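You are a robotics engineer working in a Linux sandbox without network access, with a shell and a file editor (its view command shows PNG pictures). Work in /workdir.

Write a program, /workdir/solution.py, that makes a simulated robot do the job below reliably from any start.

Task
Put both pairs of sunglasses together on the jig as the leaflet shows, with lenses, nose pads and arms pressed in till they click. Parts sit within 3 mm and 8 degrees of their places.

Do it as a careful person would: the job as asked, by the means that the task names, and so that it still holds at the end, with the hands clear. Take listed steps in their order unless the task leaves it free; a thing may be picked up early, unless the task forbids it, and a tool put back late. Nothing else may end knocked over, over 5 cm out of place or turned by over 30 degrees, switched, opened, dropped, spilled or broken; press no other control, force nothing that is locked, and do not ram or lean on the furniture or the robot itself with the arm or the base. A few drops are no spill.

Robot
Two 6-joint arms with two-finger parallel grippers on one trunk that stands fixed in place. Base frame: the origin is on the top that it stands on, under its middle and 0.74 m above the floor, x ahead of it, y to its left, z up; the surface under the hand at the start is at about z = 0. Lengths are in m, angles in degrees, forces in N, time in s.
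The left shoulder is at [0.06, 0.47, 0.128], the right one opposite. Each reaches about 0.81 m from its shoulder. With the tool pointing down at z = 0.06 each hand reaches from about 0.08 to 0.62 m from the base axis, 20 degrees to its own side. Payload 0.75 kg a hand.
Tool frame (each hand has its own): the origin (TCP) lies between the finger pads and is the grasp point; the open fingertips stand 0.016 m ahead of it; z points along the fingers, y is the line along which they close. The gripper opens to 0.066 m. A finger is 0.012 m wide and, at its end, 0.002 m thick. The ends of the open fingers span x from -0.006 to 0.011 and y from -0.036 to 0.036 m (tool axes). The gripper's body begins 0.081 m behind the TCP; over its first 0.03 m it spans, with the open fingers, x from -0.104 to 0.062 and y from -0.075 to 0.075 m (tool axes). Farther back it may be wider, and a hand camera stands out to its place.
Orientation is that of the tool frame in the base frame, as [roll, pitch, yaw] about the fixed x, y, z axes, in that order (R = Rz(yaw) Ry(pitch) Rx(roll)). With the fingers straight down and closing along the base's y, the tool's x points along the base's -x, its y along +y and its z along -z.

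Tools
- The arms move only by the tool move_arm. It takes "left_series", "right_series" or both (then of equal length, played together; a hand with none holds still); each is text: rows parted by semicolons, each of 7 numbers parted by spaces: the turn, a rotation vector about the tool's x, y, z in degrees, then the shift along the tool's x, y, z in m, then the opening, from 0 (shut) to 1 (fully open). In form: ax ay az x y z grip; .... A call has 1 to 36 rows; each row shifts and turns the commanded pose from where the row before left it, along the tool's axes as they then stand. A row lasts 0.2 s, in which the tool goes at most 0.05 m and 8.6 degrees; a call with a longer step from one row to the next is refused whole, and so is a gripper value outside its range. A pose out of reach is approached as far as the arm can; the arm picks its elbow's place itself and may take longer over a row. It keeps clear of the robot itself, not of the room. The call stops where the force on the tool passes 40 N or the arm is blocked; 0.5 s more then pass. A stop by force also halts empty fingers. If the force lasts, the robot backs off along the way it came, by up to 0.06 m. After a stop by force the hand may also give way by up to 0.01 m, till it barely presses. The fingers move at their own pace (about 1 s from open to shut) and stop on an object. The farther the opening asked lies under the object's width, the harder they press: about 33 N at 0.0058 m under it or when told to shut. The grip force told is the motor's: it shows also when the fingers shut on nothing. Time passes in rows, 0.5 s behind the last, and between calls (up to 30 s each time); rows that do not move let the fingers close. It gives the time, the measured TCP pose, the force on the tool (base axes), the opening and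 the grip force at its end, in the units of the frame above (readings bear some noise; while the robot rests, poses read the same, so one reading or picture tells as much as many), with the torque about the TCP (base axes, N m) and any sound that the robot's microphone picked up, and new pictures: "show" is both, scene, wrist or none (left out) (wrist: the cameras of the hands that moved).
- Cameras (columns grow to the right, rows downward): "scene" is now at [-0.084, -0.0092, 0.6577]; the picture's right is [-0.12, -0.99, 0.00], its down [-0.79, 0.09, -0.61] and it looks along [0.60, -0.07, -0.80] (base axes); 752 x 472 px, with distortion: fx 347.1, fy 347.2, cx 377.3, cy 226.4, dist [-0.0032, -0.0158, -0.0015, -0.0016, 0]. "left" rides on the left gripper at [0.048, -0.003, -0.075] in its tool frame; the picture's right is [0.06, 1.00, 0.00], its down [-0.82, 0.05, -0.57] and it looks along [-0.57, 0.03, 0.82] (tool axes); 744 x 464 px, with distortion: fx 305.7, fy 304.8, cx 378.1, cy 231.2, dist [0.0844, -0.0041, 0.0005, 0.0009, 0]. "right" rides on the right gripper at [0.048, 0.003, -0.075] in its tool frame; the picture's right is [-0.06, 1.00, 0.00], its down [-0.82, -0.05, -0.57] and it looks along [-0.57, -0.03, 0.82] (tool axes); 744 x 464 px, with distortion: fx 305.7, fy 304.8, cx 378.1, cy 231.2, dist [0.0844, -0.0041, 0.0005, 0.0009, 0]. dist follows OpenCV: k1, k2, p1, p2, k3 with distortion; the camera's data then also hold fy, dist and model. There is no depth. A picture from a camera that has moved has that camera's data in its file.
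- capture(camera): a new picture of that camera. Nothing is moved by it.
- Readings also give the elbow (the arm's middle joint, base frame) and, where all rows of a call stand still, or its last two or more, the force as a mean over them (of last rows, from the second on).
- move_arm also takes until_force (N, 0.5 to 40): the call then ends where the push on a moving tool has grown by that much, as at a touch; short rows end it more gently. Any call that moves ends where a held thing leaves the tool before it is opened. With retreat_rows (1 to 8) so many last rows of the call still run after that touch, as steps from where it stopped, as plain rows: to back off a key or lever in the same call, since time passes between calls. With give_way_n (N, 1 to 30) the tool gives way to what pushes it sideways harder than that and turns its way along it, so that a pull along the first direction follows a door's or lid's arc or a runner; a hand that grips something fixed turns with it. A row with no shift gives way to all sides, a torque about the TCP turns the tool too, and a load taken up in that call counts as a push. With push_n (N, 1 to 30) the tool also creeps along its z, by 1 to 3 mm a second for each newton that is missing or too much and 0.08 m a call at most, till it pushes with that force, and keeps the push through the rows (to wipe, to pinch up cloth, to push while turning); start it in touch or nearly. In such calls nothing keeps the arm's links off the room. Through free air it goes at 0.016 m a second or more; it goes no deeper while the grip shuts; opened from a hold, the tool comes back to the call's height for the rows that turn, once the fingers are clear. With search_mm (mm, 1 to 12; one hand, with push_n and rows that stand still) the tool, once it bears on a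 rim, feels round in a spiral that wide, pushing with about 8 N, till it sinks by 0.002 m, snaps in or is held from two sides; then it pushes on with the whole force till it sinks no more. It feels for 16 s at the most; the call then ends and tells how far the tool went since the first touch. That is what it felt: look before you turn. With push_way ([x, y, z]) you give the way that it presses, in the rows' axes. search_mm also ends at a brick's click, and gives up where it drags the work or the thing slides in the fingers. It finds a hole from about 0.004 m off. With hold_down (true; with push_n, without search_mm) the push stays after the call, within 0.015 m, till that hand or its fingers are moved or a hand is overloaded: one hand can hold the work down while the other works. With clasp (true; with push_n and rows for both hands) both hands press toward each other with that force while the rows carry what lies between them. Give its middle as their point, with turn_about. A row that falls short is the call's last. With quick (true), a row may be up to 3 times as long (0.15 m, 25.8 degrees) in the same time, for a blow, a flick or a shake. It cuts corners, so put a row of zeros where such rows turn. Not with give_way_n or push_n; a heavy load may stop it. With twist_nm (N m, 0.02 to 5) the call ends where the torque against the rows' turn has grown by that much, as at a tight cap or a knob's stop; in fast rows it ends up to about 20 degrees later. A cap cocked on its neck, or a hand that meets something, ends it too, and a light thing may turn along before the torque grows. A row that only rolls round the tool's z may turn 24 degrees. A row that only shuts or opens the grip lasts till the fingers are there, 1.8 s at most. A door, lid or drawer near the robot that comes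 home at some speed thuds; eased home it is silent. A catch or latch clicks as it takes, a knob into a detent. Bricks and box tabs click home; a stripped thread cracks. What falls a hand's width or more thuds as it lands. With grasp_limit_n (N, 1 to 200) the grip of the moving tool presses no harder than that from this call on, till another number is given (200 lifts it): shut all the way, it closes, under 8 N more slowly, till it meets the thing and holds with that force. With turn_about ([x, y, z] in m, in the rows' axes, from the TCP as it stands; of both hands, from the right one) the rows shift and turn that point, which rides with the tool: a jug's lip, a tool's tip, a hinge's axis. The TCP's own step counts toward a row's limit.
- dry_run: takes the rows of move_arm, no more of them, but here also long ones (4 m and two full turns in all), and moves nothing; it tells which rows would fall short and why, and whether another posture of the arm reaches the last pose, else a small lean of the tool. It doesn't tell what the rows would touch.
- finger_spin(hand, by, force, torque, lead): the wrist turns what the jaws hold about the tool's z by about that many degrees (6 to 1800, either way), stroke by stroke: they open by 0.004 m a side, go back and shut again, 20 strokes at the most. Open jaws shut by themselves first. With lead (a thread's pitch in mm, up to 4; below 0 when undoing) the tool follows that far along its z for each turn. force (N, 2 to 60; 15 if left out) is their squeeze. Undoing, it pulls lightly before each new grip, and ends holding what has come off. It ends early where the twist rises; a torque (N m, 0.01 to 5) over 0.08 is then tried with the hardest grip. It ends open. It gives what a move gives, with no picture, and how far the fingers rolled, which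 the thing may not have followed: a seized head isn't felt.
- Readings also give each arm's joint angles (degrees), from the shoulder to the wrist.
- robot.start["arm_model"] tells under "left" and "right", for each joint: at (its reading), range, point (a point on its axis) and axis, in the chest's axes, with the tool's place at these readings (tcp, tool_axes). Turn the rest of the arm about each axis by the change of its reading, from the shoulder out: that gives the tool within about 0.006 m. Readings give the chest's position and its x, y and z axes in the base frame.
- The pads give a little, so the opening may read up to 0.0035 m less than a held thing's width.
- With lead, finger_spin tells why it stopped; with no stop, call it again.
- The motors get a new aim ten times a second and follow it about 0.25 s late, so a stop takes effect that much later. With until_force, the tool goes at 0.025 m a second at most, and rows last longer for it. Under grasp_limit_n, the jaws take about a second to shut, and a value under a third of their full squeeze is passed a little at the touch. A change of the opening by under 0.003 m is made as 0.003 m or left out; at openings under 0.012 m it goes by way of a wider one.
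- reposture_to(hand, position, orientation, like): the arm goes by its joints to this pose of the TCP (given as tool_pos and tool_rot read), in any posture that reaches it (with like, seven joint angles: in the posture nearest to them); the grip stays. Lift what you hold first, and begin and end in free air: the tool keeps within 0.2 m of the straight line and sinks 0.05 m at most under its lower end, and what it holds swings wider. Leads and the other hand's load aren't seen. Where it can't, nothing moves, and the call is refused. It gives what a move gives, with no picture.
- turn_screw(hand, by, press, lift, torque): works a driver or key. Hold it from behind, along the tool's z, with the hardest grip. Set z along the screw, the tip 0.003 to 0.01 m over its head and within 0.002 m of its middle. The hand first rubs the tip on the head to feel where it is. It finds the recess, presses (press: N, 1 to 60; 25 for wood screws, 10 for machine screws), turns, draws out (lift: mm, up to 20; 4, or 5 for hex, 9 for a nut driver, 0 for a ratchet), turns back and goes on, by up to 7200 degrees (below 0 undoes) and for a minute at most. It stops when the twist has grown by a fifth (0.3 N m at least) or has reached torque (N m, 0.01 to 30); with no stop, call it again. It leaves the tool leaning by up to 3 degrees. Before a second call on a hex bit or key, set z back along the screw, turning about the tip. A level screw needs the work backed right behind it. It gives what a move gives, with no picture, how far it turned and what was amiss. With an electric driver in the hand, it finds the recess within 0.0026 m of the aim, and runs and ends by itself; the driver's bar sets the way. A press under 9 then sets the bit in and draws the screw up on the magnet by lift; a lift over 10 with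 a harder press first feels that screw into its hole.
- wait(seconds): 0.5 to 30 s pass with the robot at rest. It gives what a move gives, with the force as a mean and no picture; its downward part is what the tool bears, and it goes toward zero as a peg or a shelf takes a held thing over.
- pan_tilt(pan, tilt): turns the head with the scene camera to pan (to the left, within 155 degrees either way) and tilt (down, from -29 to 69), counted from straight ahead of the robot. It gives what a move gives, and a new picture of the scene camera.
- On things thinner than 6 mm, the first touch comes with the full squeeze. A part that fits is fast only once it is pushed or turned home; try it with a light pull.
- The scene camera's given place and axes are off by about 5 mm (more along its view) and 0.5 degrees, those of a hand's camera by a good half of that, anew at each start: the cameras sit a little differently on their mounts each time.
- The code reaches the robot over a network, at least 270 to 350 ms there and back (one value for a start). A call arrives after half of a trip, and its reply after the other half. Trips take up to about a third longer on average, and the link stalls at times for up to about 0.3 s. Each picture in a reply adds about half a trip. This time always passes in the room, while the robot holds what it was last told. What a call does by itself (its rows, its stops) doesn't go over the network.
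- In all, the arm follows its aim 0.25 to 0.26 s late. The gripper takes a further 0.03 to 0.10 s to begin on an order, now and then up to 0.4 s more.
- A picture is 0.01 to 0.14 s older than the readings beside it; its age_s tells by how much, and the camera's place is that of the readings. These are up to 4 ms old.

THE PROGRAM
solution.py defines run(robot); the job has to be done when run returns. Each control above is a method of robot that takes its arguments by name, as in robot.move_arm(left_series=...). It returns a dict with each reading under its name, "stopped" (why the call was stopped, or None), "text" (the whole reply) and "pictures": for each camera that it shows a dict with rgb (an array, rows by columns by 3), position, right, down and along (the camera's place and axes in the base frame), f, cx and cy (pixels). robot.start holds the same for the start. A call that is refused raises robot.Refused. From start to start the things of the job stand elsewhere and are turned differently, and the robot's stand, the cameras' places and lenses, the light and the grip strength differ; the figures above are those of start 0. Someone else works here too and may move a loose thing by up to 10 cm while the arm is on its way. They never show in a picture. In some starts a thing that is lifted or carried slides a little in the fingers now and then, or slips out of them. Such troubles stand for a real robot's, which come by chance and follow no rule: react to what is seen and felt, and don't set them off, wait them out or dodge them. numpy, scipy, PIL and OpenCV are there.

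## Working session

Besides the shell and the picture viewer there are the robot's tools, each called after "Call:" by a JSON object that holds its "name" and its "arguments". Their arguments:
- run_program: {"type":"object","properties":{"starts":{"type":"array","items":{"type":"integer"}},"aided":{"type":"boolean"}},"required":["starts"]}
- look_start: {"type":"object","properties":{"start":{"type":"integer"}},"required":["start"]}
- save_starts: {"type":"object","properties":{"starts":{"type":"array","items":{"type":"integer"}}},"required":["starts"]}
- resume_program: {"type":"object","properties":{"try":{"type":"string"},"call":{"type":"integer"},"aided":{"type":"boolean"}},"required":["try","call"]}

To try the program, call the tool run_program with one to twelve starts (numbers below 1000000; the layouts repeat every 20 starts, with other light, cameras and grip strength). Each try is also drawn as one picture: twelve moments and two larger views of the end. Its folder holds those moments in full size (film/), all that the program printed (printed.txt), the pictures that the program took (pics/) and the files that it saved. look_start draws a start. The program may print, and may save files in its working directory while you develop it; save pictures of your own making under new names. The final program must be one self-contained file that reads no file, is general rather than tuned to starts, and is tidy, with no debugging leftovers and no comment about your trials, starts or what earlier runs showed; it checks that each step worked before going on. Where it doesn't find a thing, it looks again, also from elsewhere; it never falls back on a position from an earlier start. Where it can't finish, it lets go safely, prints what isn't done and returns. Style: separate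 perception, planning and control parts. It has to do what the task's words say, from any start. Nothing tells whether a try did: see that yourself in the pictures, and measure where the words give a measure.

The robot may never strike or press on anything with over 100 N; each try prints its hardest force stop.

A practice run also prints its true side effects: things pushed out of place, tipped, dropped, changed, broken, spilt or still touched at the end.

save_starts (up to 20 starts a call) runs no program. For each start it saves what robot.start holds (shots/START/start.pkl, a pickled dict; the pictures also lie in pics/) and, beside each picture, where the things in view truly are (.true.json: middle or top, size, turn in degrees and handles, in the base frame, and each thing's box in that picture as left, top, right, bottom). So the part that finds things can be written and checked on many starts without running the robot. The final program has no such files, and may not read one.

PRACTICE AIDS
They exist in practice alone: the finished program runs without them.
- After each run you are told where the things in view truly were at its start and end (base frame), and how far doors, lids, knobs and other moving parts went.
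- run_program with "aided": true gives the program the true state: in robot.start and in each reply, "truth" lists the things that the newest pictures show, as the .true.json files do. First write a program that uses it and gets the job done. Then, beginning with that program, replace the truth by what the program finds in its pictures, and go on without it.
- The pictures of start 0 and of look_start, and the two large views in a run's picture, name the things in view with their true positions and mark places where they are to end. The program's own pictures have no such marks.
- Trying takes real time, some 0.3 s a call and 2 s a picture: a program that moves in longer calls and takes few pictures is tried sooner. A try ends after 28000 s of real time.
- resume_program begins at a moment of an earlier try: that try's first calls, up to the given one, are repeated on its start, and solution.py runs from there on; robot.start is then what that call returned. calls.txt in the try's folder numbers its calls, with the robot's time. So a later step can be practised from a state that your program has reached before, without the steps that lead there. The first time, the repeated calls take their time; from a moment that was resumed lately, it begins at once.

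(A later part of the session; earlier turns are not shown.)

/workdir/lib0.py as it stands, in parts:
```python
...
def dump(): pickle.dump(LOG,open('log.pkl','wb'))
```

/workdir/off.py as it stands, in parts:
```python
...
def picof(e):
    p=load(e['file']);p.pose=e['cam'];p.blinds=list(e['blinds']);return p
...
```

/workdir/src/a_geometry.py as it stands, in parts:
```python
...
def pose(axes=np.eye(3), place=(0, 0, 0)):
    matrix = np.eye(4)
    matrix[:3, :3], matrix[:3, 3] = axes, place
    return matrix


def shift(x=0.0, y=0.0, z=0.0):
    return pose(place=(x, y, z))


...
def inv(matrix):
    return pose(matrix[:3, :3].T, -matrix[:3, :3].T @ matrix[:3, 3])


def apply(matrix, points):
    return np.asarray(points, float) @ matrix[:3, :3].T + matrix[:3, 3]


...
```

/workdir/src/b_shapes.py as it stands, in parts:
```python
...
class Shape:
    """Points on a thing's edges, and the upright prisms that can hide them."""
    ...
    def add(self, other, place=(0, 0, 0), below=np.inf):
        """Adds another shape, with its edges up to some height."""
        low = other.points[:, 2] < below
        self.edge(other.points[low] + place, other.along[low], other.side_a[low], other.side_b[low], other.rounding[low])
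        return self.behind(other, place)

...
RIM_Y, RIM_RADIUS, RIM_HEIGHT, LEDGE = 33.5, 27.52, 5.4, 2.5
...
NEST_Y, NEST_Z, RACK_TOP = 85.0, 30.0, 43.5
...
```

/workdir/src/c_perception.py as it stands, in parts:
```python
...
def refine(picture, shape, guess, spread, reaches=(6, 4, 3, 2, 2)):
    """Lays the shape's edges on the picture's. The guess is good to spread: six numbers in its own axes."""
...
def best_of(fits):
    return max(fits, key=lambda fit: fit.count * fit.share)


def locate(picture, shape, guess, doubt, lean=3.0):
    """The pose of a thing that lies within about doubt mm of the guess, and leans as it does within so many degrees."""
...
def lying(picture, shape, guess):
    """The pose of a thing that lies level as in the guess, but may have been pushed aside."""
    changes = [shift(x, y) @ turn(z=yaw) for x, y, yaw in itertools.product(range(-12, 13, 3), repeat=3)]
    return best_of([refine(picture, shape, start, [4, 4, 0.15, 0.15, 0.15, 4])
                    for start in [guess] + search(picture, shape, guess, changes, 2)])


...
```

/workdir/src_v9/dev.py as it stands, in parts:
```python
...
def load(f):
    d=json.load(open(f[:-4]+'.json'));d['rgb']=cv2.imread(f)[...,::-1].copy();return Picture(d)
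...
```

```bash
cd /workdir && sed -n 381,730p src/f_job.py
```

```text
        return self.hand.clicks > self.clicks

    def press(self, point, forces=PUSHES, give=7.0):
        """Pushes down harder and harder till it clicks, unless the hand goes farther than the part can give."""
        start = apply(self.hand.pose, point)
        for force in forces:
            if not self.clicked() and np.linalg.norm(self.hand.force) < HARDEST:
                if np.linalg.norm(apply(self.hand.pose, point) - start) > give:
                    raise Trouble(f"the {self.part.kind.name} gives way")
                self.hand.bear(point, -force * UP)
                say('   push', force, apply(inv(self.place()) @ self.hand.pose, point), self.hand.force)  #dev

    def touch(self, spot):
        """Shuts the fingers and sets their lowest corner down on a spot. Gives that corner."""
        hand = self.hand
        hand.set_grip(0)
        drop = hand.pose[2, :3] @ (TIP_NEAR - TIP_FAR)
        corner = TIPS + (TIP_FAR - TIP_NEAR) * [1, 0, 1] * np.clip(drop / 2, -0.5, 0.5)
        goal = pose(hand.pose[:3, :3], spot + UP) @ shift(*-corner)
        hand.slide(shift(z=5) @ goal)
        hand.settle(goal, corner, 1.2, (0.3, 4), rounds=8)
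        hand.sink(corner, spot[2] - 1.5)
        return corner

    def press_with_fingertips(self, spot):
        self.press(self.touch(spot))
        self.hand.relax()
        if self.clicked():
            self.part.state = "mounted"
        self.hand.slide(backed(self.hand.pose, 30))

    def drag(self, spot, way):
        """Slides a flat part along this way, with the fingertips resting on it."""
        hand = self.hand
        corner = self.touch(spot)
        goal = apply(hand.pose, corner) + way
        for _ in range(6):
            miss = (goal - apply(hand.pose, corner)) * [1, 1, 0]
            if np.linalg.norm(miss) < 0.5:
                break
            need = np.linalg.solve(hand.jacobian(corner)[:3, :3], miss)
            hand.lead(need + 1.4 * hand.friction(np.sign(need) * [1, 0, 1]) + hand.leaning())
        hand.relax()
        hand.slide(backed(hand.pose, 30))

    # -- the steps -------------------------------------------------------------------------------------

    def hunt(self):
        """Looks for a lost part: from the hand round where it was last known, and then from the head."""
        part, last = self.part, self.part.lies[:2, 3]
        self.hand.grip = FULL_OPENING
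        for x, y in last + [(0, 0), (0, 130), (0, -130), (-120, 0), (120, 0)]:
            with contextlib.suppress(OutOfReach):
                if self.spot(self.view(shift(x, y, self.board[2, 3]), 190), x, y, 150):
                    break
        else:
            self.travel(self.hand.parking)
            if not any(self.spot(picture, *last, 350) for picture in scene_pictures(self.hand.robot, *last)):
                raise Hopeless(f"the {part.kind.name} is nowhere to be seen")
        self.stand_off(shift(*part.lies[:3, 3]) @ tips_at(-15, 0, 0), VIEW + 20)
        self.see_source(20)
        for other in self.pair.parts:       # the lenses are alike: one that has fallen on a free rim belongs there
            if other.kind is part.kind is LENS and other.state != "mounted":
                if slidable(inv(self.jig @ self.front @ shift(*other.on_front)) @ part.lies):
                    part.state, part.on_front, other.on_front = "laid", other.on_front, part.on_front
                    break

    def choose_grasp(self, where):
        """The best plan for the part that the robot can reach, with a margin to its own body if there is one."""
        hand, part = self.hand, self.part
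        round_source = round_target = self.obstacles(part)
        if part.state == "loose":
            things = np.vstack([apply(self.board, self.pair.board().surface()), apply(self.jig, loaded_jig(self.pairs).surface())])
            near = things[np.linalg.norm(things - where[:3, 3], axis=1) < 110]
            round_source = np.vstack([round_target, near[apply(inv(where), near)[:, 2] > 2]])
        plans = [(worth, plan) for worth, plan in plan_grasps(part, where, self.place(), hand.linkage, round_source, round_target)
                 if not any(np.allclose(plan, barred) for barred in self.barred)]
        for (grasp, taken, laid), margin in by_merit(plans):
            if hand.reaches(where @ taken @ grasp, VIEW, margin) and hand.reaches(self.place() @ laid @ grasp, VIEW, margin):
                say('   margin', margin, six(taken @ grasp))  #dev
                return grasp, taken, laid
        raise Hopeless(f"the {part.kind.name} cannot be reached")

    def choose_turn(self, target):
        """Plans how to lay the part down at a target, as it now lies in the fingers, and tells whether that can be done."""
        hand, grasp, self.planned = self.hand, inv(self.held), self.held
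        for self.laid, margin in by_merit(plan_turns(self.part, grasp, target, hand.linkage, self.obstacles())):
            if hand.reaches(target @ self.laid @ grasp, VIEW, margin):
                say('   turn', margin, heading(self.laid))  #dev
                return True
        return False

    def swung(self):
        """Whether the part has turned in the fingers so far that the plan for laying it no longer holds."""
        return tilt(inv(self.planned) @ self.held) > 9

    def take(self):
        """Shuts the fingers on the part where it is."""
        hand, part, kind = self.hand, self.part, self.part.kind
        where = self.whereabouts(part)
        plan = self.choose_grasp(where)
        grasp, self.laid = plan[1] @ plan[0], plan[2]
        hand.grip = kind.opening
        try:
            goal = self.approach(where @ grasp, lambda doubt: self.see_source(doubt) @ grasp, (VIEW, 26))
            hand.nudge(backed(goal, 18), TIPS)
            if hand.settle(backed(goal, 18), TIPS, 1.5, (-3, 4), rounds=6) > 3:
                raise Trouble(f"the hand does not come to rest over the {kind.name}")
            hand.nudge(backed(goal, 1.5), TIPS, pace=5)
            hand.settle(goal, TIPS, 1.2, (-0.3, 1.8), rounds=4)
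            where = self.see_source(3)
            if hand.settle(where @ grasp, TIPS, 0.6, (-0.5, 0.7)) > 2:
                raise Trouble(f"the hand does not come to rest at the {kind.name}")
        except OutOfReach:
            self.barred.append(plan)
            raise
        hand.relax(hold=3)
        self.gripped = self.held = self.planned = pinched(inv(hand.pose) @ where @ plan[1], kind)
        self.felt = None
        p0 = hand.pose  #dev
        hand.set_grip(0)
        say('   grip', hand.opening, six(inv(where @ grasp) @ p0), six(inv(p0) @ hand.pose))  #dev
        if not self.holds():
            raise Trouble(f"the fingers missed the {kind.name}")
        part.state, part.lies = "held", hand.pose @ self.held

    def pick(self):
        hand, part = self.hand, self.part
        self.take()
        if part.kind is ARM and distance(part.lies, self.board @ shift(*part.on_board)) < RACK_TOP - part.on_board[2]:
            return self.draw_out()
        hand.slide(shift(z=14) @ hand.pose, pace=5)
        self.picture()
        self.gripped = self.held
        hand.slide(backed(hand.pose, 45), pace=15)

    def draw_out(self):
        """Draws the held arm out of its rack. Leaning to the board's middle, it is least apt to jam and lift the board."""
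        hand, start, slot = self.hand, self.hand.pose, self.hand.pose @ self.held @ shift(z=17)
        for lean in (1.5, 4, 6, 0):
            leant = slot @ turn(0.7 * lean * np.sign(self.part.on_board[1]), -lean) @ inv(slot) @ start
            hand.slide(leant, pace=3)
            hand.slide(shift(*RACK_LIFT * (leant @ self.held)[:3, 2]) @ leant, pace=3)
            picture = self.picture()
            rack = locate(picture, board_shape(), shift(z=-10) @ hand.pose @ inv(start) @ self.board, 14)
            note('rack', picture, board_shape(), rack, self.board, hand)  #dev
            if rack.share < GOOD + 0.15 or rack.count < 60 or (inv(rack.pose) @ hand.pose @ self.held)[2, 3] > RACK_TOP:
                self.gripped = self.held
                return
            say('JAM')  #dev
            hand.slide(shift(z=3) @ start, pace=3)
        self.part.state = "on board"
        raise Trouble("the arm is stuck in its rack")

    def lay(self):
        """Takes the held part to its place, presses it in if it can be pressed so, and lets go."""
        hand, kind = self.hand, self.part.kind
        self.drags = 0
        if self.swung() and not self.choose_turn(self.place()):
            self.put_back()
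        elif self.part is self.pair.front:
            self.set_down(2.5)
            self.let_go(20 if kind.standing else 40)
        elif kind is LENS:
            tips = [tip + [0, side * LENS_RADIUS, 0] for tip in (TIP_FAR, TIP_NEAR) for side in (-1, 1)]
            clear = RIM_HEIGHT - LEDGE + 0.5 - np.clip(apply(inv(self.held), tips)[:, 2].min(), -8, 0)
            self.bring(clear)
            self.hover(clear, 0.45)
            self.let_go(25)
        elif kind is PAD:
            self.bring(6)
            self.lower(4.8, 2.8, 0.4)
            self.press(self.held[:3, 3], PUSHES[:8])
            self.let_go(25)
        else:
            self.bring(TENON + 1.2)
            self.lower(TENON, 4, 0.35)
            self.press_arm()

    def press_arm(self):
        """Presses the held arm into its socket, leaning it this way and that till it clicks."""
        hand = self.hand
        self.press(self.held[:3, 3])
        for lean in (0, 3, -3):
            if not self.clicked():
                hand.relax()
                self.see_target(3)
                hand.slide(self.place() @ shift(*self.held_off()) @ turn(y=lean) @ inv(self.held), pace=2)
                self.press(self.held[:3, 3])
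        self.let_go(20)

    def finish(self):
        """Checks the part that was laid, and presses it home."""
        part, off = self.part, self.see_laid()
        aside, height = np.linalg.norm(off[:2, 3]), off[2, 3]
        if part is self.pair.front and aside < 1.6 and apply(off, FRONT_ENDS)[:, 2].max() < 1.4:
            self.pair.seated = True
            self.front, part.state = shift(*self.pair.nest) @ shift(*off[:2, 3]) @ turn(z=heading(off)), "mounted"
        elif part.kind is LENS and aside < 1.9 and tilt(off) < 3:
            self.press_with_fingertips(apply(self.place(), (LENS_HEIGHT + 1.5) * UP))
        elif part.kind is LENS and slidable(off) and self.drags < 5:
            self.drags += 1
            self.drag(apply(self.place() @ off, LENS_HEIGHT * UP), -self.place()[:3, :2] @ off[:2, 3])
        elif part.kind is PAD and aside < 1.5 and height < 4 and tilt(off) < 8:
            self.press_with_fingertips(apply(self.place(), (PAD_HEIGHT + height) * UP))
        else:
            part.state, part.lies = "loose", self.place() @ off
            if part.kind is ARM and aside < 2.5 and height < 4:
                self.take()
                self.press_arm()

    def check_seat(self):
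        """Looks whether the front still sits in its nest. If it does not seem to, it is the part in work again."""
        pair = self.pair
        with contextlib.suppress(Moved):
            pair.seated = self.seems_seated(self.picture())
        pair.seated = pair.seated or self.seems_seated(self.view(self.jig @ shift(*pair.nest), 120))
        if not pair.seated:
            say('reseat')  #dev
            pair.join()
            self.start_on(pair.front)
            self.front, pair.front.state = shift(*pair.nest), "laid"

    def recover(self):
        """Gets the hand into free air after a mishap, with the part if it still has it."""
        hand, part = self.hand, self.part
        with contextlib.suppress(Trouble):
            hand.relax()
        if part.state == "held" and not self.holds():
            part.state, part.lies = "lost", hand.pose @ self.held
        ways = [shift(z=40) @ hand.pose, tips_at(*apply(hand.pose, TIPS) + 40 * UP, facing(hand.pose)),
                shift(*30 * (UP + hand.homeward(hand.pose))) @ hand.pose]
        if part.state != "held":
            hand.set_grip(min(max(hand.opening + 7, part.kind.release), FULL_OPENING))
            ways.insert(0, backed(hand.pose, 50))
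        with contextlib.suppress(Trouble):
            hand.slide(next((way for way in ways if not hand.falls_short([way])), ways[0]), pace=10)
        hand.renew_aim()

    def put_back(self):
        """Sets the held part down at its place on the board."""
        part, self.returning = self.part, True
        try:
            if not self.choose_turn(self.place()):
                raise Hopeless(f"the {part.kind.name} cannot be laid down")
            if part.kind is ARM:
                rim = RACK_TOP - part.on_board[2]
                self.bring(rim + 1.2)
                self.lower(rim, rim - 4.5, 0.5)
            else:
                self.set_down(4)
            height = self.held_off()[2]
            self.let_go(20)
        finally:
            if part.state != "held":
                part.state, part.lies = "on board" if height < 3 else "loose", self.place() @ shift(z=height)
            self.returning = False

    def start_on(self, part):
        self.part, self.barred, self.misled, self.clicks = part, [], [], self.hand.clicks
        self.pair.seated = False

    def fit(self, part):
        """Takes a part, step by step, from wherever it is to its place, and sees that the front has stayed in its nest."""
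        self.start_on(part)
        say('==', self.pair.name, part.kind.name, part.on_front, self.hand.reply['time_s'])  #dev
        steps = {"on board": self.pick, "loose": self.pick, "lost": self.hunt, "held": self.lay, "laid": self.finish,
                 "mounted": self.check_seat}
        trouble = None
        troubles = 0  #dev
        for _ in range(STEPS):
            if troubles > 4: break  #dev
            try:
                if trouble:
                    self.recover()
                if isinstance(trouble, Moved):
                    self.look_round()
                trouble = None
                if not self.bearings:
                    self.get_bearings()
                steps[self.part.state]()
                if self.pair.seated:
                    return say('   ->', self.part.state, self.hand.reply['time_s'])  #dev
                    return
                if self.part.state != "mounted": say('   ->', self.part.state, self.hand.reply['time_s'])  #dev
            except Trouble as mishap:
                say(f"{self.pair.name} {part.kind.name}: {mishap}")  #dev
                troubles += 1  #dev
                trouble = mishap
        raise Hopeless(f"the {self.part.kind.name} could not be fitted")

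    def give_up(self):
        """Frees the hand of a part that it cannot fit."""
        for _ in range(3):
            with contextlib.suppress(Trouble, Hopeless):
                self.recover()
                if self.part.state == "held":
                    self.put_back()
                return

    def park(self):
        for _ in range(3):
            with contextlib.suppress(Trouble):
                return self.travel(self.hand.parking)
            with contextlib.suppress(Trouble):
                self.recover()
        raise Hopeless(f"the {self.hand.side} hand cannot be got out of the way")

    def build(self, parts):
        """Fits these parts in their order. One that cannot be fitted is left out, but without the front there is no pair."""
        for part in parts:
            try:
                self.fit(part)
            except Hopeless as reason:
                print(f"The {self.pair.name} pair: {reason}.")
                self.give_up()
                if self.part is self.pair.front or part.state == "held":
                    break
        self.park()

    def inspect(self):
        """A last look at this pair, in case the work on the other one has shifted it."""
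        self.bearings = False
        if self.pair.seated:
            self.build([self.pair.front])


def run(robot):
    pairs = [Pair("tortoiseshell", "green", "orange", 1), Pair("coral", "blue", "white", -1)]
    hands, faults = [Hand(robot, "left"), Hand(robot, "right")], []
    try:
        for hand in hands:
            get_ready(hand)
        jig, _ = find_on_table(robot, [jig_shape()], 300, 0, 240, "jig")
        boards = [find_on_table(robot, [pairs[0].board()], 300, y, 270, "board") for y in (330, -330)]
        sides = max(((0, 1), (1, 0)), key=lambda sides: sum(likeness(pair, *boards[side]) for pair, side in zip(pairs, sides)))
        say('  likeness', [[likeness(pair, *board) for board in boards] for pair in pairs])  #dev
        fitters = [Fitter(hands[side], pair, pairs, boards[side][0], jig) for pair, side in zip(pairs, sides)]
        for fitter in fitters:
            fitter.build(fitter.pair.parts)
        fitters[0].inspect()
    except (Trouble, Hopeless) as reason:
        faults.append(str(reason))
    faults += [f"a {pair.name} {part.kind.name} is not fitted" for pair in pairs for part in pair.parts if part.state != "mounted"]
    faults += [f"the {pair.name} pair was not seen to sit in its nest" for pair in pairs if not pair.seated]
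    print("Not done: " + "; ".join(faults) + "." if faults else "Both pairs are put together.")
```

```bash
cd /workdir && cat t11.py off.py && cat mock.py | head -150
```

```text
from off import *
exec(open('/workdir/src/d_control.py').read());exec(open('/workdir/src/e_planning.py').read())
D=[]
for run in sorted(os.path.basename(d) for d in glob.glob('runs/05[01]*')):
    L=logof(run);T=open(f'runs/{run}/dev.txt').read()
    for i,e in enumerate(L):
        if e['name']!='seat' or not e['file']: continue
        j=[x for x in L[:i] if x['name'] in('jig','bare') and x['n']==e['n']][-1]
        side=1 if (inv(j['pose'])@e['guess'])[1,3]>0 else -1
        nm='tortoiseshell' if side>0 else 'coral'
        f=[t for t in e['truth'] if t['name']==nm+' sunglasses front']
        D.append(dict(run=run,n=e['n'],file=e['file'],cam=e['cam'],blinds=e['blinds'],glasses=e['shape'].__dict__,bare=j['shape'].__dict__,jig=j['pose'],side=side,truth=f[0] if f else None,all=e['truth']))
pickle.dump(D,open('seat.pkl','wb'));print(len(D))
for _f in ['a_geometry','b_shapes','c_perception','dev']: exec(open(f'/workdir/src/{_f}.py').read())
import time,glob,sys,os
from mont import mont
def pk(f):
    d,w=pickle.load(open(f,'rb'));p=Picture.__new__(Picture);p.__dict__.update(d)
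    p.smooth=cv2.GaussianBlur(p.rgb.astype(np.float32),(0,0),0.7);p.size=np.array(p.rgb.shape[1::-1]);p.directions=edge_directions(p.smooth)
    return p,w
def logof(run):
    d=glob.glob(f'/workdir/runs/{run}*')[0];L=[]
    with open(d+'/log.pkl','rb') as f:
        while 1:
            try: L.append(pickle.load(f))
            except EOFError: break
    kf=d+'/keys.pkl'
    if not os.path.exists(kf): pickle.dump({int(cv2.imread(f)[::7,::7].astype(int).sum()):f for f in glob.glob(d+'/pics/*.png')},open(kf,'wb'))
    K=pickle.load(open(kf,'rb'))
    for e in L: e['file']=K.get(e['key']);s=Shape();s.__dict__.update(e['shape']);e['shape']=s
    return L
def picof(e):
    p=load(e['file']);p.pose=e['cam'];p.blinds=list(e['blinds']);return p
def show(run,ns,out='pics/a.png',cols=3,k=1,crop=None,gamma=.8,dots=True):
    L=logof(run);ims=[]
    for n in ns:
        es=[e for e in L if e['n']==n];p=picof(es[0]);im=cv2.resize((255*(p.rgb[...,::-1]/255.)**gamma).astype(np.uint8),None,fx=k,fy=k,interpolation=cv2.INTER_CUBIC)
        for e in es*dots:
            p.blinds=e['blinds'];c=inv(p.pose)@e['pose'];P,T=visible(p,e['shape'],c)
            col={'board':(0,255,0),'jig':(0,255,0),'held':(0,255,255),'placed':(255,0,255)}.get(e['name'],(255,255,0))
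            for u in p.pixels(apply(c,P)): cv2.circle(im,tuple(int(v) for v in np.round(((u+.5)*k-.5)*16)),10,col,-1,cv2.LINE_AA,4)
        im=im[::-1,::-1]
        if crop: im=im[int(crop[1]*k):int(crop[3]*k),int(crop[0]*k):int(crop[2]*k)]
        im=np.ascontiguousarray(im);cv2.putText(im,str(n),(3,16),0,.6,(0,255,255),2);ims.append(im)
    mont(ims,out,cols,1,False)

def traceof(run):
    d=glob.glob(f'/workdir/runs/{run}*')[0];L=[]
    with open(d+'/trace.pkl','rb') as f:
        while 1:
            try: L.append(pickle.load(f))
            except EOFError: break
    return L

def hitmap(run,n,name='jig',idx=0,k=1,gamma=.6):
    L=logof(run);e=[e for e in L if e['n']==n and e['name']==name][idx];p=picof(e);c=inv(p.pose)@e['pose']
    P,T=visible(p,e['shape'],c);px,nr=edge_pixels(p,P,T,c);o,w=nearest_edges(p,px,nr,2)
    im=cv2.resize((255*(p.rgb[...,::-1]/255.)**gamma).astype(np.uint8),None,fx=k,fy=k,interpolation=cv2.INTER_CUBIC)
    for u,oo,ww in zip(px,o,w):
        col=(255,128,0) if ww==0 else (0,255,0) if abs(oo)<.9 else (0,0,255)
        cv2.circle(im,tuple(int(v) for v in np.round(((u+.5)*k-.5)*16)),14,col,-1,cv2.LINE_AA,4)
    im=np.ascontiguousarray(im[::-1,::-1]);cv2.putText(im,'%s %d'%(run,n),(3,16),0,.6,(0,255,255),2);return im
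"""Smoke test: a perfect arm, perception that returns its guess, and random faults (argument 2)."""
import sys,os,pickle,random,numpy as np
k=int(sys.argv[1]);FAULT=float(sys.argv[2]) if len(sys.argv)>2 else 0;random.seed(int(sys.argv[3]) if len(sys.argv)>3 else 0)
os.makedirs('/tmp/mock',exist_ok=True);os.chdir('/tmp/mock');os.system('rm -f *')
G={};exec(open('/workdir/solution.py').read(),G);globals().update({n:G[n] for n in 'pose step six inv gap moved Linkage JOINTS SAG Rotation Fit'.split()})
st=pickle.load(open(f'/workdir/shots/{k}/start.pkl','rb'))
class R:
    class Refused(Exception): pass
    start=st
    def __init__(s):
        s.L={d:Linkage(st,d) for d in('left','right')};s.j={d:s.L[d].at.copy() for d in s.L};s.aim={d:s.L[d].tool for d in s.L};s.w={d:66. for d in s.L};s.e={d:np.zeros(6) for d in s.L};s.t=0;s.n=0;s.heard=''
    def go(s,d):
        j=s.j[d]+SAG
        for _ in range(20):
            T,J=s.L[d].follow(j);c=np.linalg.solve(J,gap(T,s.aim[d]));j=j+c/max(abs(c).max()/10,1)
            if abs(c).max()<.01:break
        e=j-SAG-s.j[d];Fr=G['FRICTION'].copy();Fr[1]+=np.linalg.norm((s.L[d].follow(s.j[d])[0]@[0,0,-200,1])[:2]-s.L[d].points[0,:2])/1000*(1 if e[1]>0 else 2.25);c=np.clip(e,-Fr,Fr);s.j[d]=s.j[d]+e-c+c*np.array([0,.025,.08,0,0,0])*.3;s.e[d]=c
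    def reply(s,stopped=None):
        r=dict(st,stopped=stopped,text=s.heard or 'time_s',time_s=round(s.t,1));s.n+=1;s.heard=''
        for d in s.L:
            T=s.L[d].follow(s.j[d])[0];r[d+'_tool_pos']=T[:3,3]/1000;r[d+'_tool_rot']=Rotation.from_matrix(T[:3,:3]).as_euler('xyz',degrees=True);r[d+'_width']=s.w[d]/1000;r[d+'_joint angles']=np.insert(s.j[d],2,0);r[d+'_contact_force']=np.linalg.solve(np.degrees(s.L[d].follow(s.j[d],G['WRIST'])[1][:3,:3].T),-1000*G['SHOWN']*s.e[d][:3])
        return r
    def move_arm(s,show=None,**kw):
        for d in s.L:
            if d+'_series' in kw:
                rows=[list(map(float,x.split())) for x in kw[d+'_series'].split(';')];assert len(rows)<=36
                for x in rows:
                    assert np.linalg.norm(x[:3])<8.6 and np.linalg.norm(x[3:6])<.05 and 0<=x[6]<=1,x
                    s.aim[d]=s.aim[d]@step(np.r_[1000*np.array(x[3:6]),x[:3]]);s.w[d]=66*x[6];s.t+=.2;s.go(d)
        s.t+=.9
        return s.reply('mock stop' if random.random()<FAULT/10 else None)
    def dry_run(s,**kw): return dict(text='every row is in reach')
    def capture(s,camera): return s.reply()
    def pan_tilt(s,**kw): return s.reply()
    def wait(s,seconds): return s.reply()
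    def reposture_to(s,hand,position,orientation,like):
        s.aim[hand]=pose(Rotation.from_euler('xyz',orientation,degrees=True).as_matrix(),1000*np.array(position));s.go(hand);return s.reply()
r=R();real={n:G[n] for n in('refine','locate')}
fit=lambda g:Fit(g,.2,20) if random.random()<FAULT else Fit(g,.95,200)
G['refine']=lambda p,sh,g,*a,**k:real['refine'](p,sh,g,*a,**k) if p.size[0]==752 else fit(g)
G['locate']=lambda p,sh,g,*a,**k:Fit(g,.2,20) if a==(14,) and random.random()>FAULT else fit(g@G['shift'](*(np.random.randn(2)*3*(random.random()<3*FAULT)))) if len(sh.points)<170 else fit(g)
G['in_fingers']=lambda p,sh,tool,held,sp:[fit(tool@held)]*2
G['camera_mount']=lambda p,t,o:(step([48,0,-75,-26.5,-28.7,90.5]),1.)
G['note']=lambda *a:None;G['trace']=lambda *a:None
P0=G['Picture'];cache={}
def Pic(d):
    import copy
    if id(d) not in cache: cache[id(d)]=P0(d)
    p=copy.copy(cache[id(d)]);p.blinds=[];return p
G['Picture']=Pic
sh0=P0.shows;P0.shows=lambda s,c,p:sh0(s,c,p) if s.size[0]==752 else random.random()>FAULT
sc0=G['scan'];G['scan']=lambda p,sh,m,*a,**k:sc0(p,sh,m,*a,**k) if p.size[0]==752 else [G['shift'](*m)]
G['Fitter'].holds=lambda s:random.random()>FAULT/3
b0=G['Hand'].bear
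def bear(s,point,force,hold=3):
    if np.linalg.norm(force)>10 and random.random()>5*FAULT: r.heard='heard: snap'
    return b0(s,point,force*(random.random()<FAULT/3),hold)
G['Hand'].bear=bear
G['run'](r);print('calls',r.n,'time',round(r.t))
```

```bash
cd /workdir && cat > t12.py <<'E'
from off import *
exec(open('/workdir/src/d_control.py').read());exec(open('/workdir/src/e_planning.py').read())
D=pickle.load(open('seat.pkl','rb'))
def S(d):
    s=Shape();s.__dict__.update({k:(list(v) if k=='prisms' else v) for k,v in d.items()});return s
print([t for t in D[0]['all'] if 'jig' in t['name']], D[0]['truth'])
out=[]
rims=np.outer((-1,1),(0,RIM_Y,0))
for e in D:
    p=picof(e);g,b=S(e['glasses']),S(e['bare']);nest=shift(0,e['side']*NEST_Y,NEST_Z)
    joint=S(e['bare']);pr=list(joint.prisms);joint.add(g,nest[:3,3]);joint.prisms=pr
    J0=locate(p,joint,e['jig'],10,1)
    tight=[0.4,0.4,0.15,0.1,0.1,0.3]
    g0=refine(p,g,J0.pose@nest,tight,(3,2,2));b0=refine(p,b,J0.pose,[.01]*6,(2,))
    g1=lying(p,g,J0.pose@nest);g1=best_of([g1,refine(p,g,g1.pose,[2,2,2,1,1,2])])
    b1=best_of([locate(p,b,J0.pose,10,1),b0])
    off=np.linalg.norm((apply(inv(b1.pose@nest)@g1.pose,rims)-rims)[:,:2],axis=1).max()
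    t=e['truth'];tr=(t.get('foot_top_z',[0]) if t else None)
    out.append(dict(run=e['run'],n=e['n'],truth=t,J0=J0.share,g0=(g0.share,g0.count),b0=(b0.share,b0.count),g1=(g1.share,g1.count),b1=(b1.share,b1.count),off=off))
    print(e['run'][:3],e['run'][-3:],'%3d'%e['n'],e['side'],tr,t and t.get('tilt'),'J %.2f'%J0.share,'g %.2f %3d > %.2f %3d'%(g0.share,g0.count,g1.share,g1.count),'b %.2f %3d > %.2f %3d'%(b0.share,b0.count,b1.share,b1.count),'%.1f'%off,flush=True)
pickle.dump(out,open('seat_out.pkl','wb'))
E
time python t12.py 2>&1 | cut -c1-330
```

```text
[{'name': 'sunglasses jig', 'centre': [0.2, -0.1, 0.018], 'size': [0.34, 0.1, 0.035], 'yaw': -90.0, 'tilt': 0, 'foot_top_z': [0.0, 0.035]}] {'name': 'tortoiseshell sunglasses front', 'centre': [0.194, -0.015, 0.037], 'size': [0.141, 0.055, 0.011], 'yaw': -89.0, 'tilt': 6, 'foot_top_z': [0.028, 0.045]}
050 124  32 1 [0.028, 0.045] 6 J 0.61 g 0.72 123 > 0.74 124 b 0.49  47 > 0.88  96 5.5
050 124  33 1 [0.028, 0.045] 6 J 0.57 g 0.74 212 > 0.74 214 b 0.45 145 > 0.72 252 6.0
050 124  34 1 [0.028, 0.045] 6 J 0.67 g 0.74 309 > 0.77 322 b 0.39  52 > 0.87 116 5.3
050 124  35 1 [0.028, 0.045] 6 J 0.67 g 0.78 225 > 0.78 224 b 0.25  21 > 0.80  78 3.5
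050 124  36 1 [0.029, 0.045] 5 J 0.70 g 0.69 184 > 0.76 215 b 0.63  52 > 0.77  60 4.4
050 124  45 1 [0.029, 0.045] 6 J 0.61 g 0.74 489 > 0.78 510 b 0.18  36 > 0.76 149 4.7
050 124  46 1 [0.029, 0.045] 6 J 0.59 g 0.66 266 > 0.70 273 b 0.59 238 > 0.72 278 5.3
050 124  47 1 [0.029, 0.045] 6 J 0.70 g 0.79 375 > 0.79 375 b 0.36  51 > 0.85 113 4.5
050 124  48 1 [0.029, 0.045] 6 J 0.74 g 0.73 226 > 0.80 260 b 0.69  58 > 0.71  59 0.8
050 124  49 1 [0.029, 0.045] 6 J 0.67 g 0.67 211 > 0.80 271 b 0.59  43 > 0.71  56 2.6
050 124  50 1 [0.029, 0.045] 6 J 0.57 g 0.68 213 > 0.73 241 b 0.53 199 > 0.68 291 4.3
050 124  51 1 [0.029, 0.045] 6 J 0.68 g 0.77 383 > 0.78 392 b 0.41  56 > 0.85 111 4.1
050 124  52 1 [0.029, 0.045] 6 J 0.71 g 0.78 267 > 0.79 270 b 0.28  23 > 0.83  74 4.0
050 124  53 1 [0.029, 0.045] 5 J 0.69 g 0.68 210 > 0.77 266 b 0.75  62 > 0.75  68 3.3
050 124  54 1 [0.029, 0.045] 5 J 0.57 g 0.68 211 > 0.71 228 b 0.49 181 > 0.65 255 3.4
050 124  55 1 [0.029, 0.045] 5 J 0.61 g 0.74 326 > 0.76 333 b 0.48 103 > 0.88 161 3.5
050 124  56 1 [0.029, 0.045] 5 J 0.71 g 0.76 302 > 0.78 312 b 0.34  45 > 0.86 113 3.9
050 124  57 1 [0.029, 0.045] 5 J 0.72 g 0.79 297 > 0.82 303 b 0.35  43 > 0.94 113 3.9
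050 124  58 1 [0.029, 0.045] 5 J 0.59 g 0.71 226 > 0.73 231 b 0.58 193 > 0.74 266 4.8
050 124  59 1 [0.029, 0.045] 5 J 0.68 g 0.75 315 > 0.79 329 b 0.34  37 > 0.88  93 3.7
050 124  60 1 [0.029, 0.045] 5 J 0.76 g 0.77 229 > 0.81 247 b 0.68  57 > 0.74  68 1.6
050 124  61 1 [0.029, 0.045] 5 J 0.70 g 0.71 228 > 0.79 266 b 0.64  50 > 0.71  56 2.8
050 124  62 1 [0.029, 0.045] 5 J 0.58 g 0.66 198 > 0.73 226 b 0.49 183 > 0.68 273 3.2
050 124  63 1 [0.029, 0.045] 5 J 0.62 g 0.77 337 > 0.78 344 b 0.47 100 > 0.86 160 3.4
050 124  64 1 [0.029, 0.045] 5 J 0.72 g 0.78 273 > 0.81 285 b 0.38  36 > 0.84  88 3.8
050 124  65 1 [0.029, 0.045] 5 J 0.71 g 0.78 267 > 0.78 269 b 0.36  44 > 0.94 117 3.7
050 124  66 1 [0.029, 0.045] 5 J 0.59 g 0.67 211 > 0.72 219 b 0.66 216 > 0.74 258 4.3
050 124 165 -1 [0.03, 0.041] 0 J 0.76 g 0.77 156 > 0.79 159 b 0.86  68 > 0.86  68 0.2
050 124 174 -1 [0.03, 0.041] 0 J 0.75 g 0.78 522 > 0.79 528 b 0.50  86 > 0.86 124 1.0
050 124 191 -1 [0.033, 0.044] 0 J 0.79 g 0.86 434 > 0.85 432 b 0.70 100 > 0.85 116 3.0
050 124 192 -1 [0.033, 0.044] 0 J 0.68 g 0.74 295 > 0.78 313 b 0.66 104 > 0.91 166 3.0
050 124 193 -1 [0.033, 0.044] 0 J 0.63 g 0.72 464 > 0.74 477 b 0.55 136 > 0.63 170 5.7
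050 124 194 -1 [0.033, 0.044] 0 J 0.62 g 0.69 387 > 0.70 392 b 0.31  55 > 0.78 123 2.6
050 124 195 -1 [0.03, 0.041] 0 J 0.62 g 0.69 375 > 0.70 376 b 0.49  77 > 0.82 138 1.0
050 124 196 -1 [0.03, 0.041] 0 J 0.74 g 0.78 292 > 0.77 297 b 0.78 111 > 0.93 177 0.7
050 124 210 -1 [0.03, 0.045] 5 J 0.68 g 0.74 362 > 0.82 402 b 0.43  36 > 0.95  81 3.6
050 124 211 -1 [0.03, 0.045] 5 J 0.71 g 0.74 342 > 0.75 348 b 0.68 101 > 0.68 174 3.8
050 124 215 1 [0.025, 0.048] 10 J 0.51 g 0.41 110 > 0.58  96 b 0.83  92 > 0.87  99 12.0
050 124 216 1 [0.025, 0.048] 10 J 0.52 g 0.50 200 > 0.76 255 b 0.52 116 > 0.72 152 10.9
050 139 189 -1 [0.03, 0.041] 0 J 0.78 g 0.78 136 > 0.79 137 b 0.76  54 > 0.80  60 1.7
050 139 197 -1 [0.03, 0.041] 0 J 0.74 g 0.79 503 > 0.82 515 b 0.56  81 > 0.90 119 1.0
050 139 212 -1 [0.033, 0.044] 0 J 0.67 g 0.71 346 > 0.85 414 b 0.71 122 > 0.73 126 1.3
050 139 216 -1 [0.033, 0.044] 0 J 0.60 g 0.53  26 > 0.61  28 b 0.62  36 > 0.89  41 9.7
050 141 145 -1 [0.03, 0.041] 0 J 0.85 g 0.93 164 > 0.93 164 b 0.68  75 > 0.92  92 1.2
050 141 154 -1 [0.03, 0.041] 0 J 0.73 g 0.76 496 > 0.77 499 b 0.51  85 > 0.86 128 1.3
050 141 165 -1 [0.03, 0.041] 0 J 0.70 g 0.72 393 > 0.73 401 b 0.35  37 > 0.64  77 3.8
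050 141 166 -1 [0.03, 0.041] 0 J 0.77 g 0.82 316 > 0.84 324 b 0.83 173 > 0.84 171 1.4
050 141 177 -1 [0.033, 0.044] 0 J 0.69 g 0.71 412 > 0.76 426 b 0.46  36 > 0.75  59 6.9
050 141 178 -1 [0.033, 0.044] 0 J 0.69 g 0.74 292 > 0.76 301 b 0.66 135 > 0.86 190 3.1
050 141 179 -1 [0.033, 0.044] 0 J 0.67 g 0.69 499 > 0.69 498 b 0.31  26 > 0.80  59 3.4
050 141 180 -1 [0.033, 0.044] 0 J 0.63 g 0.67 469 > 0.67 466 b 0.22  16 > 0.89  51 2.9
050 141 181 -1 [0.03, 0.041] 0 J 0.64 g 0.67 476 > 0.67 473 b 0.28  23 > 0.95  62 0.9
050 146  82 -1 [0.03, 0.041] 0 J 0.79 g 0.81 144 > 0.89 165 b 0.73  56 > 0.78  54 0.4
050 146  90 -1 [0.03, 0.041] 0 J 0.73 g 0.79 513 > 0.80 521 b 0.57  80 > 0.89 123 0.5
050 146 104 -1 [0.028, 0.047] 7 J 0.68 g 0.77 385 > 0.76 378 b 0.47  90 > 0.68 125 1.9
050 146 105 -1 [0.028, 0.047] 7 J 0.63 g 0.77 315 > 0.79 319 b 0.40 101 > 0.69 180 5.2
050 146 118 -1 [0.03, 0.048] 8 J 0.75 g 0.76 432 > 0.76 437 b 0.50  29 > 0.67  33 5.9
050 146 122 -1 [0.027, 0.049] 9 J 0.47 g 0.56 312 > 0.77 485 b 0.34 108 > 0.65 167 7.9
050 146 123 -1 [0.027, 0.049] 9 J 0.57 g 0.75 376 > 0.76 378 b 0.32  95 > 0.55 161 7.5
050 148 145 -1 [0.03, 0.041] 0 J 0.76 g 0.75 148 > 0.78 154 b 0.75  61 > 0.80  65 4.7
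050 148 146 -1 [0.03, 0.041] 0 J 0.74 g 0.72 238 > 0.76 247 b 0.72 148 > 0.86 173 0.9
050 148 160 -1 [0.03, 0.041] 0 J 0.75 g 0.81 541 > 0.82 544 b 0.43  70 > 0.86 122 1.0
050 148 171 -1 [0.033, 0.044] 0 J 0.75 g 0.83 424 > 0.83 424 b 0.44  47 > 0.68 116 2.3
050 148 172 -1 [0.033, 0.044] 0 J 0.69 g 0.75 322 > 0.75 320 b 0.51  89 > 0.87 159 5.0
050 148 173 -1 [0.033, 0.044] 0 J 0.80 g 0.85 352 > 0.85 354 b 0.40  28 > 0.94  66 5.0
050 148 174 -1 [0.033, 0.044] 0 J 0.61 g 0.63 222 > 0.83 279 b 0.55  32 > 0.95  53 4.9
050 148 175 -1 [0.03, 0.041] 0 J 0.78 g 0.80 269 > 0.81 272 b 0.66  40 > 1.00  56 0.6
050 148 189 -1 [0.032, 0.048] 5 J 0.75 g 0.79 391 > 0.80 394 b 0.41  34 > 0.66  72 18.0
050 148 190 -1 [0.032, 0.048] 5 J 0.67 g 0.77 311 > 0.77 313 b 0.46  80 > 0.91 144 7.5
050 152 212 -1 [0.03, 0.041] 0 J 0.72 g 0.78 146 > 0.80 150 b 0.61  82 > 0.85 104 0.9
050 152 231 -1 [0.03, 0.041] 0 J 0.76 g 0.81 545 > 0.82 550 b 0.48  96 > 0.84 145 1.0
050 152 245 -1 [0.029, 0.045] 4 J 0.74 g 0.87 445 > 0.87 446 b 0.32  57 > 0.66 140 3.9
050 152 249 -1 [0.029, 0.045] 4 J 0.64 g 0.49  29 > 0.68  37 b 0.83  40 > 0.82  42 4.2
050 152 256 -1 [0.029, 0.045] 4 J 0.70 g 0.69  15 > 0.55  33 b 0.75  27 > 1.00  37 14.8
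050 152 260 -1 [0.029, 0.045] 4 J 0.70 g 0.44  22 > 0.57  24 b 1.00  36 > 1.00  36 13.1
051 141  23 1 [0.03, 0.041] 0 J 0.75 g 0.74 132 > 0.79 147 b 0.79  76 > 0.81  79 2.6
051 141  24 1 [0.03, 0.041] 0 J 0.71 g 0.78 264 > 0.79 267 b 0.66 269 > 0.85 340 1.7
051 141  43 1 [0.03, 0.041] 0 J 0.78 g 0.71 148 > 0.75 152 b 0.86 139 > 0.86 139 0.1
051 141  94 1 [0.03, 0.041] 0 J 0.72 g 0.79 438 > 0.84 465 b 0.81 168 > 0.81 168 1.1
051 141 109 1 [0.03, 0.041] 0 J 0.79 g 0.82 430 > 0.82 428 b 0.51  33 > 0.94  72 1.1
051 141 132 -1 [0.03, 0.041] 0 J 0.74 g 0.78 138 > 0.84 147 b 0.70  36 > 0.98  48 1.7
051 141 142 -1 [0.03, 0.041] 0 J 0.83 g 0.85 116 > 0.95 132 b 0.87  49 > 1.00  57 0.7
051 141 152 -1 [0.03, 0.041] 0 J 0.72 g 0.78 515 > 0.78 517 b 0.48  85 > 0.84 128 0.6
051 141 164 -1 [0.029, 0.045] 4 J 0.63 g 0.73 382 > 0.78 407 b 0.47  35 > 0.65  59 0.9
051 141 165 -1 [0.029, 0.045] 4 J 0.77 g 0.79 293 > 0.81 300 b 0.75  98 > 0.71 131 4.3
051 141 187 1 [0.03, 0.041] 0 J 0.65 g 0.78 303 > 0.79 303 b 0.66 173 > 0.66 173 1.0
051 141 188 1 [0.03, 0.041] 0 J 0.56 g 0.67 271 > 0.73 289 b 0.45 170 > 0.54 249 5.1
051 146  21 1 [0.03, 0.041] 0 J 0.84 g 0.84 165 > 0.87 170 b 0.78 104 > 0.78 104 0.1
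051 146  41 1 [0.03, 0.041] 0 J 0.73 g 0.75 103 > 0.85 120 b 0.65  52 > 0.88  70 2.6
051 146  42 1 [0.03, 0.041] 0 J 0.75 g 0.74 275 > 0.76 280 b 0.74 298 > 0.85 368 1.3
051 146 109 1 [0.03, 0.041] 0 J 0.74 g 0.80 470 > 0.83 482 b 0.77 190 > 0.79 196 0.8
051 146 124 1 [0.03, 0.041] 0 J 0.77 g 0.78 412 > 0.79 414 b 0.74  99 > 0.89 116 1.1
051 146 146 -1 [0.03, 0.041] 0 J 0.77 g 0.83 140 > 0.85 142 b 0.44  19 > 0.97  47 2.8
051 146 147 -1 [0.03, 0.041] 0 J 0.75 g 0.80 291 > 0.80 291 b 0.68 110 > 0.82 137 1.3
051 146 156 -1 [0.03, 0.041] 0 J 0.77 g 0.82 122 > 0.86 130 b 0.72  40 > 1.00  56 2.0
051 146 157 -1 [0.03, 0.041] 0 J 0.78 g 0.77 304 > 0.77 302 b 0.78 106 > 0.84 114 0.5
051 146 166 -1 [0.03, 0.041] 0 J 0.71 g 0.76 504 > 0.77 514 b 0.57  88 > 0.85 117 1.1
051 146 180 -1 [0.029, 0.045] 4 J 0.63 g 0.67 323 > 0.81 402 b 0.75  94 > 0.90 112 5.6
051 146 181 -1 [0.029, 0.045] 4 J 0.75 g 0.82 396 > 0.84 404 b 0.39  52 > 0.76 111 5.8
051 146 252 1 [0.03, 0.041] 0 J 0.79 g 0.77 311 > 0.78 318 b 0.82 224 > 0.89 246 2.1
051 148  26 1 [0.03, 0.041] 0 J 0.75 g 0.80 161 > 0.80 161 b 0.74 100 > 0.81 113 1.9
051 148  47 1 [0.03, 0.041] 0 J 0.78 g 0.78 125 > 0.80 131 b 0.71  56 > 0.89  62 2.4
051 148  48 1 [0.03, 0.041] 0 J 0.80 g 0.74 296 > 0.76 302 b 0.85 321 > 0.89 360 0.9
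051 148 122 1 [0.03, 0.041] 0 J 0.71 g 0.82 472 > 0.81 463 b 0.64 154 > 0.79 181 3.1
051 148 138 1 [0.03, 0.041] 0 J 0.82 g 0.84 478 > 0.83 475 b 0.66  69 > 0.92  92 1.1
051 148 161 -1 [0.03, 0.041] 0 J 0.70 g 0.66  99 > 0.68 102 b 0.72  32 > 1.00  44 3.1
051 148 162 -1 [0.03, 0.041] 0 J 0.79 g 0.77 292 > 0.80 303 b 0.73 103 > 0.87 126 1.4
051 148 173 -1 [0.03, 0.041] 0 J 0.72 g 0.73 101 > 0.78 107 b 0.78  44 > 0.97  53 2.0
051 148 174 -1 [0.03, 0.041] 0 J 0.78 g 0.77 241 > 0.77 241 b 0.78  99 > 0.92 115 1.4
051 148 183 -1 [0.03, 0.041] 0 J 0.79 g 0.84 547 > 0.83 542 b 0.52  77 > 0.80 106 1.1
051 148 194 -1 [0.029, 0.045] 5 J 0.77 g 0.81 407 > 0.84 420 b 0.38  33 > 0.76  91 3.3
051 148 195 -1 [0.029, 0.045] 5 J 0.69 g 0.74 252 > 0.74 253 b 0.55  60 > 0.76 136 6.3
051 148 220 -1 [0.03, 0.041] 0 J 0.82 g 0.80 346 > 0.83 362 b 0.97  78 > 0.97  78 0.9
051 148 222 1 [0.03, 0.041] 0 J 0.79 g 0.80 317 > 0.80 318 b 0.81 146 > 0.83 156 1.2
051 152  21 1 [0.03, 0.041] 0 J 0.80 g 0.79 125 > 0.82 129 b 0.86  41 > 0.96  47 1.9
051 152  22 1 [0.03, 0.041] 0 J 0.84 g 0.77 323 > 0.77 323 b 0.91 396 > 0.91 396 0.1
051 152  42 1 [0.03, 0.041] 0 J 0.73 g 0.74 145 > 0.75 148 b 0.76 104 > 0.94 122 1.0
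051 152  92 1 [0.03, 0.041] 0 J 0.77 g 0.81 447 > 0.81 451 b 0.71 157 > 0.77 167 0.8
051 152 103 1 [0.03, 0.041] 0 J 0.83 g 0.85 461 > 0.84 458 b 0.70  56 > 0.86  65 3.8
051 152 104 1 [0.03, 0.041] 0 J 0.78 g 0.72 356 > 0.74 363 b 0.88 296 > 0.87 304 1.0
051 152 125 -1 [0.03, 0.041] 0 J 0.78 g 0.71 110 > 0.77 119 b 0.85  41 > 0.95  47 2.2
051 152 126 -1 [0.03, 0.041] 0 J 0.81 g 0.85 298 > 0.85 297 b 0.70 118 > 0.87 143 0.9
051 152 136 -1 [0.03, 0.041] 0 J 0.66 g 0.63  92 > 0.79 121 b 0.70  48 > 0.89  58 0.9
051 152 144 -1 [0.03, 0.041] 0 J 0.71 g 0.77 520 > 0.79 532 b 0.56  98 > 0.90 140 1.0
051 152 158 -1 [0.029, 0.045] 2 J 0.79 g 0.85 426 > 0.86 430 b 0.75 100 > 0.87 112 2.3
051 152 159 -1 [0.029, 0.045] 2 J 0.72 g 0.80 340 > 0.82 354 b 0.66  93 > 0.87 166 2.7
051 152 228 1 [0.03, 0.041] 0 J 0.66 g 0.76 331 > 0.76 332 b 0.51 189 > 0.58 220 1.6
051 152 229 1 [0.03, 0.041] 0 J 0.61 g 0.72 338 > 0.74 349 b 0.47 208 > 0.56 262 1.3
051 155  20 1 [0.03, 0.041] 0 J 0.74 g 0.69 112 > 0.73 113 b 0.88  41 > 1.00  48 1.9
051 155  21 1 [0.03, 0.041] 0 J 0.79 g 0.78 260 > 0.80 267 b 0.82 336 > 0.89 377 1.1
051 155  40 1 [0.03, 0.041] 0 J 0.82 g 0.77 170 > 0.78 172 b 0.88 143 > 0.95 149 0.6
051 155 104 1 [0.03, 0.041] 0 J 0.84 g 0.82 412 > 0.83 418 b 0.83  68 > 0.96  75 1.0
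051 155 125 -1 [0.03, 0.041] 0 J 0.82 g 0.83 130 > 0.86 137 b 0.50  25 > 0.97  44 2.5
051 155 126 -1 [0.03, 0.041] 0 J 0.76 g 0.69 140 > 0.73 138 b 0.84 114 > 0.86 139 0.5
051 155 138 -1 [0.03, 0.041] 0 J 0.86 g 0.89 168 > 0.90 170 b 0.86  68 > 0.91  71 0.8
051 155 150 -1 [0.03, 0.041] 0 J 0.71 g 0.78 492 > 0.78 492 b 0.30  45 > 0.89 128 1.0
051 155 162 -1 [0.033, 0.044] 0 J 0.74 g 0.79 382 > 0.80 389 b 0.12   7 > 0.72  41 4.2
051 155 163 -1 [0.033, 0.044] 0 J 0.63 g 0.70 300 > 0.73 299 b 0.60 124 > 0.94 158 3.5
051 155 189 1 [0.03, 0.041] 0 J 0.72 g 0.79 331 > 0.80 339 b 0.60 196 > 0.65 221 1.5
051 155 190 1 [0.03, 0.041] 0 J 0.55 g 0.68 268 > 0.76 311 b 0.43 158 > 0.54 232 1.3
real	2m23.833s
user	2m55.375s
sys	0m0.527s
```

```bash
cd /workdir && for d in runs/051*; do echo $d; grep -B1 "front is not where" $d/dev.txt | grep -v "^--" | cut -c1-130; done
```

```text
runs/051_start141
  169 loose  0.76 328 [ 0.07 -0.89  0.1  -0.15  0.17  0.13]
coral arm: the front is not where it was
  173 loose  0.76 390 [ 0.09 -1.57  0.24  0.02  0.9  -0.51]
coral arm: the front is not where it was
  177 loose  0.77 401 [ 0.7  -1.03  0.02  0.18 -0.08 -0.18]
coral arm: the front is not where it was
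  181 loose  0.78 401 [ 0.39 -1.37  0.08  0.06  0.92 -0.44]
coral arm: the front is not where it was
  185 loose  0.71 399 [ 0.27 -1.3  -0.08  0.12 -1.18 -0.09]
coral arm: the front is not where it was
  192 loose  0.81 371 [-0.04  0.42 -0.29 -0.04  1.04 -0.45]
tortoiseshell front: the front is not where it was
  196 loose  0.73 433 [-1.08  0.82 -1.09  0.07  0.05 -0.37]
tortoiseshell front: the front is not where it was
  200 loose  0.73 456 [-1.23  1.25 -0.83 -0.   -0.01 -0.4 ]
tortoiseshell front: the front is not where it was
  204 loose  0.76 475 [-0.73  1.24 -1.2   0.17 -0.21 -0.17]
tortoiseshell front: the front is not where it was
  209 loose  0.79 355 [-0.15  0.62 -0.17  0.08  0.94 -0.2 ]
tortoiseshell front: the front is not where it was
runs/051_start146
  184 loose  0.78 382 [ 0.24  0.43  0.74  0.18  0.1  -0.13]
coral arm: the front is not where it was
  207 loose  0.73 411 [ 0.49 -0.35  0.79  0.04  0.44 -0.25]
coral arm: the front is not where it was
runs/051_start148
runs/051_start152
  163 loose  0.79 371 [ 0.04  0.91  0.43 -0.07  1.42 -0.21]
coral arm: the front is not where it was
  167 loose  0.77 431 [ 0.84  1.67  0.33  0.04 -0.07 -0.28]
coral arm: the front is not where it was
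  219 loose  0.81 369 [ 0.37  0.75  0.46 -0.08  0.57  0.04]
coral arm: the front is not where it was
  224 loose  0.78 364 [-0.12  0.79  0.56  0.05  1.5   0.06]
coral arm: the front is not where it was
  234 loose  0.78 473 [ 3.26  0.13  3.06 -0.36  0.07  0.74]
tortoiseshell front: the front is not where it was
  238 loose  0.73 483 [ 3.64  0.15  2.66 -0.34 -0.05  0.84]
tortoiseshell front: the front is not where it was
  242 loose  0.75 453 [ 4.53  0.15  2.73 -0.33 -0.03  0.85]
tortoiseshell front: the front is not where it was
  246 loose  0.76 452 [ 3.49  0.11  2.89 -0.51  0.15  0.6 ]
tortoiseshell front: the front is not where it was
runs/051_start155
  167 loose  0.77 322 [-1.13 -0.07 -0.86 -0.08  0.08  0.36]
coral arm: the front is not where it was
  172 loose  0.78 325 [-1.5  -0.14 -0.84 -0.14  0.27  0.29]
coral arm: the front is not where it was
  177 loose  0.80 332 [-1.16  0.24 -0.87 -0.17  0.21  0.23]
coral arm: the front is not where it was
  182 loose  0.77 328 [-1.4   0.05 -0.93 -0.22  0.1   0.08]
coral arm: the front is not where it was
  187 loose  0.79 339 [-1.72  0.14 -0.74 -0.14  0.28  0.15]
coral arm: the front is not where it was
```

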